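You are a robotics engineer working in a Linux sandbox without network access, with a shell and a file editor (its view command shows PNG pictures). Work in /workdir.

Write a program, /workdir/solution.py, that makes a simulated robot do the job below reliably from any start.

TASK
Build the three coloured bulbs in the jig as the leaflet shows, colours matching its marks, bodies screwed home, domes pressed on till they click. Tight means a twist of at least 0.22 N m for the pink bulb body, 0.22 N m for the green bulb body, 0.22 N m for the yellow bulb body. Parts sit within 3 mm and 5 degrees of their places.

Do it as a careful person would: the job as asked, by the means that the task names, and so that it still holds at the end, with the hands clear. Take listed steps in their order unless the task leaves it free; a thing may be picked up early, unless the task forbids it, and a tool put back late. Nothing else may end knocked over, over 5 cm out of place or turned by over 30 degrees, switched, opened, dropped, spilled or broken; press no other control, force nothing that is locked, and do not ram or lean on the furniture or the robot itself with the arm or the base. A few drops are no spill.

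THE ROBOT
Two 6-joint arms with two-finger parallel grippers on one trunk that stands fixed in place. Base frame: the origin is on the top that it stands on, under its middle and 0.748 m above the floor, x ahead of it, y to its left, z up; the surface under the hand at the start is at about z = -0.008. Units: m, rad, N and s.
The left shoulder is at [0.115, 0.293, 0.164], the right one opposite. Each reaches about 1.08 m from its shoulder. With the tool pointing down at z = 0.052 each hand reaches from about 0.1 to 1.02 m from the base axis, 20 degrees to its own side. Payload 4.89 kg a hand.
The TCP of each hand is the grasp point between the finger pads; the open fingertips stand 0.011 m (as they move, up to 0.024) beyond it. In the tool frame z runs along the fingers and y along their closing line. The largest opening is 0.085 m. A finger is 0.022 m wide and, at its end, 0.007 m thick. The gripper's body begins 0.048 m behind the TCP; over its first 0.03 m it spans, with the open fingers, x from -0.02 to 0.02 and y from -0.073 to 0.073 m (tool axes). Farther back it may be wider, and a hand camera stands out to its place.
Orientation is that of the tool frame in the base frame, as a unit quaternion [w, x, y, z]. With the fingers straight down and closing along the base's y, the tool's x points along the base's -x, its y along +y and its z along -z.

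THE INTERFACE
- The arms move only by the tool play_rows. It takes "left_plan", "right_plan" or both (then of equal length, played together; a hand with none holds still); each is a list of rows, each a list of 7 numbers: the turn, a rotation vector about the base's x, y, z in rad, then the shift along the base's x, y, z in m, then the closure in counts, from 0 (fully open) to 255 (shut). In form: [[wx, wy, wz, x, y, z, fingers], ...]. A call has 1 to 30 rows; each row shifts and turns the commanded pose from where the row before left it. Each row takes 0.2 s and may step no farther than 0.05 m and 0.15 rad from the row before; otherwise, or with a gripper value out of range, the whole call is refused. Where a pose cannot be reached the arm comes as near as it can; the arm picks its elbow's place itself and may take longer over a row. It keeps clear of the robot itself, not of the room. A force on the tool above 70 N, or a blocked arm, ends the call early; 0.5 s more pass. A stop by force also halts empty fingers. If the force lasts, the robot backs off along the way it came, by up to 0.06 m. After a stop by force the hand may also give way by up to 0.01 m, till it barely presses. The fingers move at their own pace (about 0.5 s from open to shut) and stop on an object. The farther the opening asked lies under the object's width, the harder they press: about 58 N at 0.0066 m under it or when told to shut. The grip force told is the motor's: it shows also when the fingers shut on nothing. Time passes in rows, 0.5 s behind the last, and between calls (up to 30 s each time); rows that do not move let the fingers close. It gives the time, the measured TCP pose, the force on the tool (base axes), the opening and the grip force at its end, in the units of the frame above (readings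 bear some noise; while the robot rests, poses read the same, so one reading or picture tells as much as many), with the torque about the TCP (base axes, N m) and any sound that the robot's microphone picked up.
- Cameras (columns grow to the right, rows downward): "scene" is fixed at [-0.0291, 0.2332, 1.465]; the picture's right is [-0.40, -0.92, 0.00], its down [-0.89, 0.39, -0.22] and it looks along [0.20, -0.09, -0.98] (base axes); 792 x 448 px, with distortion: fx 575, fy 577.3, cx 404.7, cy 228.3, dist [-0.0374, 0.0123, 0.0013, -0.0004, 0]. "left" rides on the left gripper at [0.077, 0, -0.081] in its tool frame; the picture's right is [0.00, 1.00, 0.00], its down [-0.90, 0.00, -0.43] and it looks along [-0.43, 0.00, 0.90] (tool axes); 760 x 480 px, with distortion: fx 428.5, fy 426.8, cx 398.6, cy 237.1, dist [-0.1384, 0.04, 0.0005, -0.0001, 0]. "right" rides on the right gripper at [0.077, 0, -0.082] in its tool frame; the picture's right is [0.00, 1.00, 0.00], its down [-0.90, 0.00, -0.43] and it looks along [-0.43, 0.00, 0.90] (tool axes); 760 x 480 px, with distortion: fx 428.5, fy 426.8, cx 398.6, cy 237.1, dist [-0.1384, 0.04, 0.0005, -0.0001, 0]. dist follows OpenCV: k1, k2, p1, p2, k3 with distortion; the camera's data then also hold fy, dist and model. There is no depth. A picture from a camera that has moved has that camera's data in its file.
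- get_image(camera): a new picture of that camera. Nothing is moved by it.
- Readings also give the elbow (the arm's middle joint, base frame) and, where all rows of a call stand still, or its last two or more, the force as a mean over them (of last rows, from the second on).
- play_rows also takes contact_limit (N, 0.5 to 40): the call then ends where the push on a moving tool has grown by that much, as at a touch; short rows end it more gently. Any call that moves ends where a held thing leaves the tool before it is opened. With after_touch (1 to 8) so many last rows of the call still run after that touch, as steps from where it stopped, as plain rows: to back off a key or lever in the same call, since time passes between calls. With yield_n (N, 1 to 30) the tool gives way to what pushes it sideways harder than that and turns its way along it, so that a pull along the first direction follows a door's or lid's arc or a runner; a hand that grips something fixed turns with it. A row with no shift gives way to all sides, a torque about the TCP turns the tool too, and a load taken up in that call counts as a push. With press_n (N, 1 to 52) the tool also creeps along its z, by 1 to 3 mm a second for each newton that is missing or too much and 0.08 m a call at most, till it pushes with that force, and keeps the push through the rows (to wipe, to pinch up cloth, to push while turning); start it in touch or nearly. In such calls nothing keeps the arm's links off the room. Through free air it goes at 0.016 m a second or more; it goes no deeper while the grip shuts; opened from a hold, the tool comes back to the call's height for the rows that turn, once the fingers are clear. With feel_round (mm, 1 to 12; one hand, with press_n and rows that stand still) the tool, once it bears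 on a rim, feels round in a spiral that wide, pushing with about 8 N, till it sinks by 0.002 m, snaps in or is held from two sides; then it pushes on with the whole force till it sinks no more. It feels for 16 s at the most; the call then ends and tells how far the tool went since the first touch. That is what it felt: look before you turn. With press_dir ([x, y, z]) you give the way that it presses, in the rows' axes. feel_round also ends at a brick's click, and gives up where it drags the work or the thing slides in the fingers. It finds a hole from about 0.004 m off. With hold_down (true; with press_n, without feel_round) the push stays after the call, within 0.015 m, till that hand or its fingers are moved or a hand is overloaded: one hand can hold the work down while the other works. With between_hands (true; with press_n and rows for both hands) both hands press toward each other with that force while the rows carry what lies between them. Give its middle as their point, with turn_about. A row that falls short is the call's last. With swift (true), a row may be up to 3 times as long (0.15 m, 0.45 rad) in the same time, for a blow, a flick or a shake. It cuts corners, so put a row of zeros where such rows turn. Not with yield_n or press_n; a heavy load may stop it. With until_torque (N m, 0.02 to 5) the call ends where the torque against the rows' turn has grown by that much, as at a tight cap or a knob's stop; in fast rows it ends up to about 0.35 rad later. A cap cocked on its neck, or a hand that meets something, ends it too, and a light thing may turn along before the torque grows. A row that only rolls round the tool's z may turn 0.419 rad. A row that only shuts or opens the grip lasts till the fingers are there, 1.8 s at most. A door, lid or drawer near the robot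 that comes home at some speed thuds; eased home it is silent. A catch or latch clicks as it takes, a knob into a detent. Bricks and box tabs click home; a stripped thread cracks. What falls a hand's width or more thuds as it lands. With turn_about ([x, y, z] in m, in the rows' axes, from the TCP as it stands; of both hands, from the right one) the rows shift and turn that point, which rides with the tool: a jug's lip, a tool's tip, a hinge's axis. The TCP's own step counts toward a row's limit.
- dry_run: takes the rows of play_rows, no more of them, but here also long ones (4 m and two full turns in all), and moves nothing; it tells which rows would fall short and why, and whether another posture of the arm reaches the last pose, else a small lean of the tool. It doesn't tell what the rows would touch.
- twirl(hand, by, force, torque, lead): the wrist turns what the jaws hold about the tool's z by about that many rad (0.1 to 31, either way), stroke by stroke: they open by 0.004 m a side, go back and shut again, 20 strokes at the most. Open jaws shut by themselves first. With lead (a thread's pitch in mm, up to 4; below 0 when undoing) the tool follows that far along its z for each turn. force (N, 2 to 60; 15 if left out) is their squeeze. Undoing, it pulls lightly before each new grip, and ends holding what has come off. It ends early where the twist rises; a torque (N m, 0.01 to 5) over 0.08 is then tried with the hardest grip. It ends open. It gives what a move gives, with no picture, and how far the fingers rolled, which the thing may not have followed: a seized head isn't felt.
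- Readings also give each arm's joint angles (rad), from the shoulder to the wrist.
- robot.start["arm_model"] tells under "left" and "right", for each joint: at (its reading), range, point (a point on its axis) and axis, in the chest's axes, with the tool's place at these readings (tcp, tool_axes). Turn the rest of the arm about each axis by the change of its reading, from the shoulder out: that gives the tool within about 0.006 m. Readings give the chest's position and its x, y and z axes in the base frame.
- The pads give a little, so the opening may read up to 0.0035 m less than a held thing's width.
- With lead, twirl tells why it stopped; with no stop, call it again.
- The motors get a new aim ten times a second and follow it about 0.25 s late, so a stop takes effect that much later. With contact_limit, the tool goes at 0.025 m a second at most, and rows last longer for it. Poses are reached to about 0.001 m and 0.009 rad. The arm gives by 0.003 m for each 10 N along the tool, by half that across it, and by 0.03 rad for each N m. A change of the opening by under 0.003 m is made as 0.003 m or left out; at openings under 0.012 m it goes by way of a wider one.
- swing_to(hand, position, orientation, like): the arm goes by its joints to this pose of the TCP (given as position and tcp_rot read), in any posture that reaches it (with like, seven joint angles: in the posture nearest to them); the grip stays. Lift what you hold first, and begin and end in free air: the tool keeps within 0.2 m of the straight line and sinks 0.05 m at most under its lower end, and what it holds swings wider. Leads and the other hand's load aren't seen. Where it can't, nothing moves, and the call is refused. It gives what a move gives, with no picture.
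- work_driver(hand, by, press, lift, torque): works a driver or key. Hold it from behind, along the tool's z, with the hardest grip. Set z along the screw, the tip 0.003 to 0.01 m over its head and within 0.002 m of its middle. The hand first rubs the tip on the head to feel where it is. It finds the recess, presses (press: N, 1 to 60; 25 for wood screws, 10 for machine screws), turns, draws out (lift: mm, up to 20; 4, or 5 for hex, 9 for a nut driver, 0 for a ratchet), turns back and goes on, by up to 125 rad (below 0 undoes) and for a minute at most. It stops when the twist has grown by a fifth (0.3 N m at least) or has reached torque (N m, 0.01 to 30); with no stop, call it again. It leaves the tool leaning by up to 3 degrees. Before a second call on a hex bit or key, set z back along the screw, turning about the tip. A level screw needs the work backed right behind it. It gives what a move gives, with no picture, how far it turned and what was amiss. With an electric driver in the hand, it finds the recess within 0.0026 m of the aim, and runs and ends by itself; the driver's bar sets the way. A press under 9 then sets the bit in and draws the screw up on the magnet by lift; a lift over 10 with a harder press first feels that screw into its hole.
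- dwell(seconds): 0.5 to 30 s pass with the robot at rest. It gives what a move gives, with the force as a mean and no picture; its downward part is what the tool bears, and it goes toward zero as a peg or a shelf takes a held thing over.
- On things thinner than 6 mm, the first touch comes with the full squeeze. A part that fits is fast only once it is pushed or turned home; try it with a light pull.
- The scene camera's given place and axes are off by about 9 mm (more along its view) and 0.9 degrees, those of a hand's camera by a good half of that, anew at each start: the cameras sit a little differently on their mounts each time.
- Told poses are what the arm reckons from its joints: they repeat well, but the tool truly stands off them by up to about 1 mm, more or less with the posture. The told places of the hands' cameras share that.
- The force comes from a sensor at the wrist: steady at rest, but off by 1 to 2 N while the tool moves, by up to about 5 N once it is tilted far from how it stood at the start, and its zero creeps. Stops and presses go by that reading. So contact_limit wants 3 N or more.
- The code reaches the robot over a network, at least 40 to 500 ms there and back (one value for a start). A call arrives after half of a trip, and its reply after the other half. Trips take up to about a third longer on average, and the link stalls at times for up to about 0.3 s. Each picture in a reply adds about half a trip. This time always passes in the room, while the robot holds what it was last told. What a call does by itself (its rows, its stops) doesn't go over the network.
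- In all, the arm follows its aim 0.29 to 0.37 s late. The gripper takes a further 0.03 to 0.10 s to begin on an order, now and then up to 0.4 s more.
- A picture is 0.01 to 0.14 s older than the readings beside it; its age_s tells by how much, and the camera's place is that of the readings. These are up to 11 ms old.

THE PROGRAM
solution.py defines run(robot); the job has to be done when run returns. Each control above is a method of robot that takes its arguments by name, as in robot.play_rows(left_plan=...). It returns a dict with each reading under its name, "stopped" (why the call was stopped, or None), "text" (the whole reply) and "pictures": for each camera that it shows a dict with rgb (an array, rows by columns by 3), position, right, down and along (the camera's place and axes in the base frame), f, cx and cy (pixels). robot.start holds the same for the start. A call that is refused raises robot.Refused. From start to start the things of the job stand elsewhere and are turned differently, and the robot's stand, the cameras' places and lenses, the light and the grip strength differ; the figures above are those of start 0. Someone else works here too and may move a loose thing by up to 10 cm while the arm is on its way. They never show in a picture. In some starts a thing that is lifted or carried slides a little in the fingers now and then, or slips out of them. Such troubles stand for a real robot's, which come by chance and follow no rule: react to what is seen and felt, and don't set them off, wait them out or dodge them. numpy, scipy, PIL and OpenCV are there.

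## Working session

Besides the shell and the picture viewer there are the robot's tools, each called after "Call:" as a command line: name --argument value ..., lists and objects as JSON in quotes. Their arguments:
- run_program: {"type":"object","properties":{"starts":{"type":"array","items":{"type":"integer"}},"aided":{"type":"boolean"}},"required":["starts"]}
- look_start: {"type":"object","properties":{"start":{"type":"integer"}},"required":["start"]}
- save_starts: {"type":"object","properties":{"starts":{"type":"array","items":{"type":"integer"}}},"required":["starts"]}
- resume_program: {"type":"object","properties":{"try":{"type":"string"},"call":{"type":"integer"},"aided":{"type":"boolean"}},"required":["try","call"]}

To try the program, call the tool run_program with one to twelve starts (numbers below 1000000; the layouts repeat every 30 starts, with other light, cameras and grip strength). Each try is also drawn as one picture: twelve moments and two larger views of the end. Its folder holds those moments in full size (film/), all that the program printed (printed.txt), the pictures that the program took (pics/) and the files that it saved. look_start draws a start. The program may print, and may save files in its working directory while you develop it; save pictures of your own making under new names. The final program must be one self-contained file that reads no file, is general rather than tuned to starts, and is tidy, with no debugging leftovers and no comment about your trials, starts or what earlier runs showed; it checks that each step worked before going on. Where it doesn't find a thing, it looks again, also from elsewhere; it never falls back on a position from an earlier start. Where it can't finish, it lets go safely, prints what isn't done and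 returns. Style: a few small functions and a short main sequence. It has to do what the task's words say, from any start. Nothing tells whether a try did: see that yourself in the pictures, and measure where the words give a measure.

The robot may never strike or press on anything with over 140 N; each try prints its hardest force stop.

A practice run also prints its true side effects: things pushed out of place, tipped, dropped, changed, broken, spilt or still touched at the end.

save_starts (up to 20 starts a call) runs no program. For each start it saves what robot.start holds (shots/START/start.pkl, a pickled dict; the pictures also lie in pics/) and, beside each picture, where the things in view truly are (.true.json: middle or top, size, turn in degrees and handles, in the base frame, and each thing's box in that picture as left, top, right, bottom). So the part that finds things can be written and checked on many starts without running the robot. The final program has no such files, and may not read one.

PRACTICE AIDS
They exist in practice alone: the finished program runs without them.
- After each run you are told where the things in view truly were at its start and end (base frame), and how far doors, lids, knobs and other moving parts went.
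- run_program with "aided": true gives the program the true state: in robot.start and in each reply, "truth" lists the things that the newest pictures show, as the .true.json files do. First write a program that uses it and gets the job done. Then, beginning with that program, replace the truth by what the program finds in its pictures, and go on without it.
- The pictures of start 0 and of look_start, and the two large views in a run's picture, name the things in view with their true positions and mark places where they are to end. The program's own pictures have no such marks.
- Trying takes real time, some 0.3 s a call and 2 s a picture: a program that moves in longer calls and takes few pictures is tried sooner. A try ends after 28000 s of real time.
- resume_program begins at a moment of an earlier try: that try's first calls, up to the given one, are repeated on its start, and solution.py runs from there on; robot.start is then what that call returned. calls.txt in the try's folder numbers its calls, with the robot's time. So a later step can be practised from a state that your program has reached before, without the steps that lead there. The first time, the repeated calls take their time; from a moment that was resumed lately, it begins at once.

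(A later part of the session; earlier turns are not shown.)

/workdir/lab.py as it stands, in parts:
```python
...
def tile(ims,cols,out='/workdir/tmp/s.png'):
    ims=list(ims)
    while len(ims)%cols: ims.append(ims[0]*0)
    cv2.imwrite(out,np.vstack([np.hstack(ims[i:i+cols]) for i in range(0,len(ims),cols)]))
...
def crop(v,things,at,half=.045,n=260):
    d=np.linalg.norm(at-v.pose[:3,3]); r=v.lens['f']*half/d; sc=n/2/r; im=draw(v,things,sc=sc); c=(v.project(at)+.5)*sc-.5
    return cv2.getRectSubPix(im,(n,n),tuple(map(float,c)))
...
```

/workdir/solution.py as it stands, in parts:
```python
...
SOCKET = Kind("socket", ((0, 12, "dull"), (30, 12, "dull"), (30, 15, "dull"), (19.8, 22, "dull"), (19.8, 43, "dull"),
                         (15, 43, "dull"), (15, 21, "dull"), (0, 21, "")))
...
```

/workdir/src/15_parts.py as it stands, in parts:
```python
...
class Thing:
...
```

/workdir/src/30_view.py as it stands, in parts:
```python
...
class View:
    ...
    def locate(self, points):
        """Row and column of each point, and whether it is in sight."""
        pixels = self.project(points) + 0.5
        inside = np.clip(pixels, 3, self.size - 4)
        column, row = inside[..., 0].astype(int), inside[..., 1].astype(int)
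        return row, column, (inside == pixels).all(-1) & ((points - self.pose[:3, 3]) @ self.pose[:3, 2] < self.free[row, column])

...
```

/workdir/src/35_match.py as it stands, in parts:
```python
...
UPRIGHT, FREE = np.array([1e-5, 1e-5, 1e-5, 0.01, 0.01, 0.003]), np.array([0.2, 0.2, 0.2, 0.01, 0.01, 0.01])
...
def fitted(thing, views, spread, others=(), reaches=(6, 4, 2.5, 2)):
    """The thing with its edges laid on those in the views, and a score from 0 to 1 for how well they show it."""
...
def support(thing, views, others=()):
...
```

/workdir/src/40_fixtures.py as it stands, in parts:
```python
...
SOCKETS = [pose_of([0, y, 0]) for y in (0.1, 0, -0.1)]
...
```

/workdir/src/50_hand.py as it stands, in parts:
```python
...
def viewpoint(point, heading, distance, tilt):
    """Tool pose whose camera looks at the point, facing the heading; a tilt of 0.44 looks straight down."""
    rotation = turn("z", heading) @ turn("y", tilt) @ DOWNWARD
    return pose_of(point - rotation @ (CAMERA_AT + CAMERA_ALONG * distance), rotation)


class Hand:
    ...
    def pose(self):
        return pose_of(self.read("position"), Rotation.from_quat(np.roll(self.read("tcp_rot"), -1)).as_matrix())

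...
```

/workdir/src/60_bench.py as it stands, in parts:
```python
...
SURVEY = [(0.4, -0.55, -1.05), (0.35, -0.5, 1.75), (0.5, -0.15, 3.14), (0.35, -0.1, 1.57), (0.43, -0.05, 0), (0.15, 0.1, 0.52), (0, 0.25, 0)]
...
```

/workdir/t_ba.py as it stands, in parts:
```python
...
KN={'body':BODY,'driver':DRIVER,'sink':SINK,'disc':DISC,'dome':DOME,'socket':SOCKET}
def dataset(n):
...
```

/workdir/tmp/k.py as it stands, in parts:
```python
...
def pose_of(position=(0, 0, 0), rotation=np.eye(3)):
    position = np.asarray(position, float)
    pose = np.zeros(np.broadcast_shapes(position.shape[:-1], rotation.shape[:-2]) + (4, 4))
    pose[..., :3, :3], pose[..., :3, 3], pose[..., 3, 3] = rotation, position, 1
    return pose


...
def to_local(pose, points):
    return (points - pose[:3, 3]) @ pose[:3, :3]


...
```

```bash
cat /tmp/bash_jobs.1000/46ed9221badc/stdout
```

```text
20 15 15 158: dome 0.86  |dome 0.71  |dome 0.82  |disc 0.83  |disc 0.75  |disc 0.9  |body 0.78  |body 0.78  |body 0.73  |iver 0.77  |iver 0.74  |iver 0.74 [-1. -2.  2.] |sink 0.69  |sink 0.65 [-0. -2.  2.] |sink 0.65 [-1. -1.  3.] |
15 15 15 257: dome 0.74  |dome 0.66  |dome 0.79  |disc 0.81  |disc 0.74  |disc 0.68  |body 0.71  |body 0.67 73 74  |body 0.65  |iver 0.78  |iver 0.78  |iver 0.77  |sink 0.73  |sink 0.67  |sink 0.58  |
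5 15 15 62: dome 0.84 [-1.  0.  5.] |dome 0.88 [-0. -0.  3.] |dome 0.85 [-1. -0.  3.] |disc 0.83 [-0.  0.  3.] |disc 0.84 [-1. -0.  3.] |disc 0.81 [-1. -0.  2.] |body 0.81 [-1. -0.  3.] |body 0.74 [-0. -0.  3.] |body 0.67 [-0. -0.  3.] |iver 0.88 [-1. -0.  3.] |iver 0.87 [-1. -0.  3.] |iver 0.84 [ 0. -1.  5.] |sink 0.74 [-0. -1.  5.] |sink 0.69 [ 0. -0.  4.] |sink 0.67 [ 1. -1.  4.] |
7 15 15 72: dome 0.9  |dome 0.94  |dome 0.89  |disc 0.78  |disc 0.82 [-0. -1. -2.] |disc 0.68 [ 0. -1. -2.] |body 0.83 [ 0. -1. -3.] |body 0.67 [ 1. -1. -2.] |body 0.64  |iver 0.9  |iver 0.88  |iver 0.82  |sink 0.75  |sink 0.65 [-1. -2. -2.] |sink 0.58  |
8 15 15 57: dome 0.95  |dome 0.91  |dome 0.94  |disc 0.86  |disc 0.84  |disc 0.91  |body 0.77  |body 0.83  |body 0.79  |iver 0.88  |iver 0.82  |iver 0.78  |sink 0.75  |sink 0.72  |sink 0.68  |
4 15 15 207: dome 0.81  |dome 0.85  |dome 0.74  |disc 0.79  |disc 0.76  |disc 0.77  |body 0.79  |body 0.77 58 59  |body 0.75  |iver 0.89  |iver 0.89  |iver 0.86  |sink 0.76  |sink 0.71  |sink 0.66  |
9 15 15 182: dome 0.58  |dome 0.81  |dome 0.75  |disc 0.57  |disc 0.81  |disc 0.63  |body 0.6  |body 0.73 59 60  |body 0.61  |iver 0.91  |iver 0.85  |iver 0.64  |sink 0.69  |sink 0.6  |sink 0.52  |
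1 15 15 75: dome 0.72 [-1.  1. -2.] |dome 0.72 [-0. -0. -3.] |dome 0.88 [-0.  1. -2.] |disc 0.68  |disc 0.75 [-1.  1. -3.] |disc 0.53 [-1. -1. -3.] |body 0.51 [0. 0. 2.] |body 0.68 [-0. -0.  2.] |body 0.52  |iver 0.82 [-0.  0.  3.] |iver 0.73 [-1. -0.  3.] |iver 0.7 [-1.  0.  3.] |sink 0.65 [ 0. -0.  3.] |sink 0.6 [-1.  0.  3.] |sink 0.55 [-1.  0.  3.] |
2 13 15 81: dome 0.63  |dome 0.73  |dome 0.76  |disc 0.68  |disc 0.62 [ 1. -1. -3.] |disc 0.64  |body 0.57 [-18.  73.   3.] XXX|body 0.65  |body 0.77  |iver 0.9  |iver 0.71  |iver 0.66  |sink 0.77  |sink 0.75  |sink 0.52 [-92. 111.   1.] XXX|
3 13 15 85: dome 0.91  |dome 0.84  |dome 0.91  |disc 0.76  |disc 0.8  |disc 0.79  |body 0.81  |body 0.51  |body 0.7 [-17. 157.  -1.] XXX|iver 0.87  |iver 0.84 [-1. -1. -2.] |iver 0.82  |sink 0.72  |sink 0.66 [-65. -74. -20.] XXX|sink 0.65  |
```

```bash
cd /workdir && python - <<'E'
from t_ba import *
V,hs,TT=dataset(9); ims=[]
for nm in ('pink bulb dome','pink bulb body','heat sink'):
    t=[t for t in TT if t['name']==nm][-1]; t=Thing(KN[nm.split()[-1]],nm.split()[0],pose_of([*t['centre'][:2],-.0081]))
    U=[v for v in V if v.tag in('survey','cal') and v.locate(t.middle)[2]]; t=fitted(t,U,UPRIGHT); print(nm,round(t.score,2))
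    for v in U[:6]:
        u=fitted(t,[v],UPRIGHT*[1,1,1,1,1,.001]); print('  ',v.f[-13:],v.lens['age_s'],round(support(t,[v]),2),round(u.score,2),((u.middle-t.middle)*1000).round(1)); ims.append(crop(v,[t],t.middle,.045,260))
tile(ims,6)
E
```

```text
pink bulb dome 0.59
   008_right.png 0.112 0.75 0.89 [ 0.8 -0.5  0. ]
   011_right.png 0.14 0.32 0.9 [2.3 1.9 0. ]
   013_right.png 0.13 0.26 0.9 [-1.3  2.7  0. ]
   018_right.png 0.125 0.86 0.89 [-0.5  0.   0. ]
pink bulb body 0.56
   008_right.png 0.112 0.46 0.76 [ 1.3 -0.3  0. ]
   011_right.png 0.14 0.3 0.78 [1.9 1.8 0. ]
   018_right.png 0.125 0.72 0.79 [-0.5  0.3  0. ]
   /042_left.png 0.117 0.75 0.82 [-0.2  0.9 -0. ]
   /055_left.png 0.113 0.81 0.82 [-0.3  0.4 -0. ]
   110_right.png 0.134 0.43 0.7 [ 0.1 -1.5  0. ]
heat sink 0.51
   013_right.png 0.13 0.26 0.69 [0.4 3.4 0. ]
   016_right.png 0.132 0.19 0.59 [1.8 7.  0. ]
   018_right.png 0.125 0.19 0.6 [ 2.7  1.3 -0. ]
   021_right.png 0.13 0.3 0.6 [2.5 0.8 0. ]
   /035_left.png 0.109 0.6 0.6 [-0.1 -5.5  0. ]
   /037_left.png 0.126 0.65 0.65 [-0.3 -0.4 -0. ]
```

View /workdir/tmp/s.png

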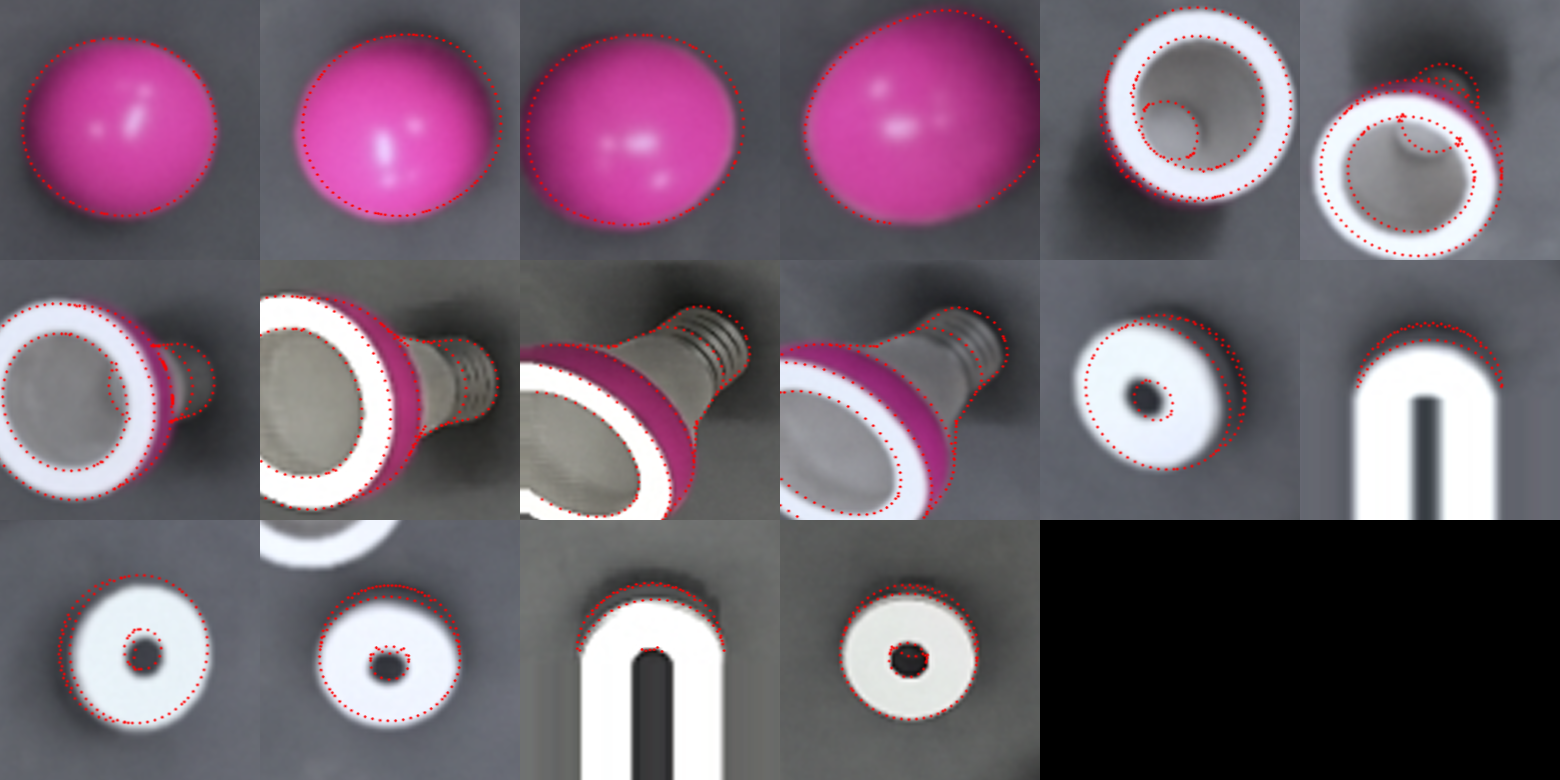

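```bash
cd /workdir && python - <<'E'
from t_ba import *
for n in (9,4):
    V,hs,TT=dataset(n)
    for v,(x,y,h) in zip(V[:7],SURVEY):
        g=viewpoint(np.array([x,y,0]),h,.45,.3); print((to_local(g,v.told[:3,3])*1000).round(1),end=' ')
    print()
    for h in hs.values():
      print(h.side,end=' ')
      for v in V:
        if v.hand is h and v.tag in('cal','survey') and v.locate(h.jig[:3,3])[2]:
            d=[(fitted(Thing(SOCKET,'',h.jig@s),[v],UPRIGHT*[1,1,1,1,1,.001]).pose[:3,3]-(h.jig@s)[:3,3])[:2]*1000 for s in SOCKETS if v.locate((h.jig@s)[:3,3])[2]]
            print(v.tag[0],np.mean(d,0).round(1),np.ptp(d,axis=0).max().round(1),end=' ')
      print()
E
head -24 runs/013_start9/calls.txt | tail -17 | tr '\n' ';'
```

```text
[ 75.9   0.1 -81.3] [ 76.1   0.7 -81.2] [ 75.4  -0.1 -81. ] [ 75.8   0.2 -81. ] [ 75.8   1.  -81.1] [ 76.1   0.5 -81.2] [ 76.4   0.8 -81. ] 
left s [0.2 0. ] 0.3 s [0.2 0.2] 0.4 s [-0.1  0.3] 0.2 c [0.1 0. ] 0.3 c [-0.   0.1] 0.2 c [0.  0.1] 0.3 c [ 0.1 -0.3] 0.2 c [0. 0.] 0.4 c [-0.3  0.1] 0.1 c [0.1 0.1] 0.4 
right s [-0.3  2.1] 0.7 s [0.2 0.8] 0.5 s [0.8 1. ] 0.3 s [-0.4 -0.1] 0.5 c [-0.6  0.5] 0.3 c [0.2 0.1] 0.1 c [0.2 0.2] 0.7 c [ 0.1 -0.3] 0.2 c [-0.2  0.3] 0.3 c [ 0.3 -0.3] 0.3 c [-0.2  0.1] 0.2 c [ 0.1 -0.8] 0.6 
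[ 76.4   0.5 -81.9] [ 77.2   1.  -81.6] [ 76.3   0.9 -82.5] [ 76.8   0.8 -81.9] [ 76.5   0.  -81.7] [ 76.7   0.  -81.8] [ 76.4   0.3 -81.9] 
left s [-0.5  0.4] 0.3 s [0.  0.2] 0.2 s [0.1 0.1] 0.2 s [ 0.7 -0. ] 0.2 c [ 0.1 -0.3] 0.1 c [-0.1  0.2] 0.2 c [ 0.1 -0.1] 0.1 c [-0.  0.] 0.1 c [-0.2  0. ] 0.1 c [ 0. -0.] 0.1 c [0.  0.1] 0.1 c [0.1 0. ] 0.0 
right s [-0.  -0.1] 0.4 s [-0.1 -0.5] 0.2 s [-0.3 -0.6] 0.1 s [-0.1 -0.1] 0.3 s [0.6 0.1] 0.3 c [ 0. -0.] 0.1 c [-0.  -0.2] 0.1 c [-0.   0.1] 0.2 c [-0.2  0. ] 0.1 c [-0.   0.1] 0.3 c [ 0.1 -0.2] 0.2 c [0.  0.1] 0.2 
8 21.3 s get_image;9 25.1 s play_rows;10 25.1 s get_image;11 28.5 s play_rows;12 28.6 s get_image;13 31.7 s play_rows;14 31.8 s get_image;15 34.5 s play_rows;16 34.6 s get_image;17 36.7 s play_rows;18 36.8 s get_image;19 43.8 s play_rows;20 50.4 s play_rows;21 55.5 s play_rows;22 60.5 s play_rows;23 60.6 s get_image;24 65.8 s play_rows;
```

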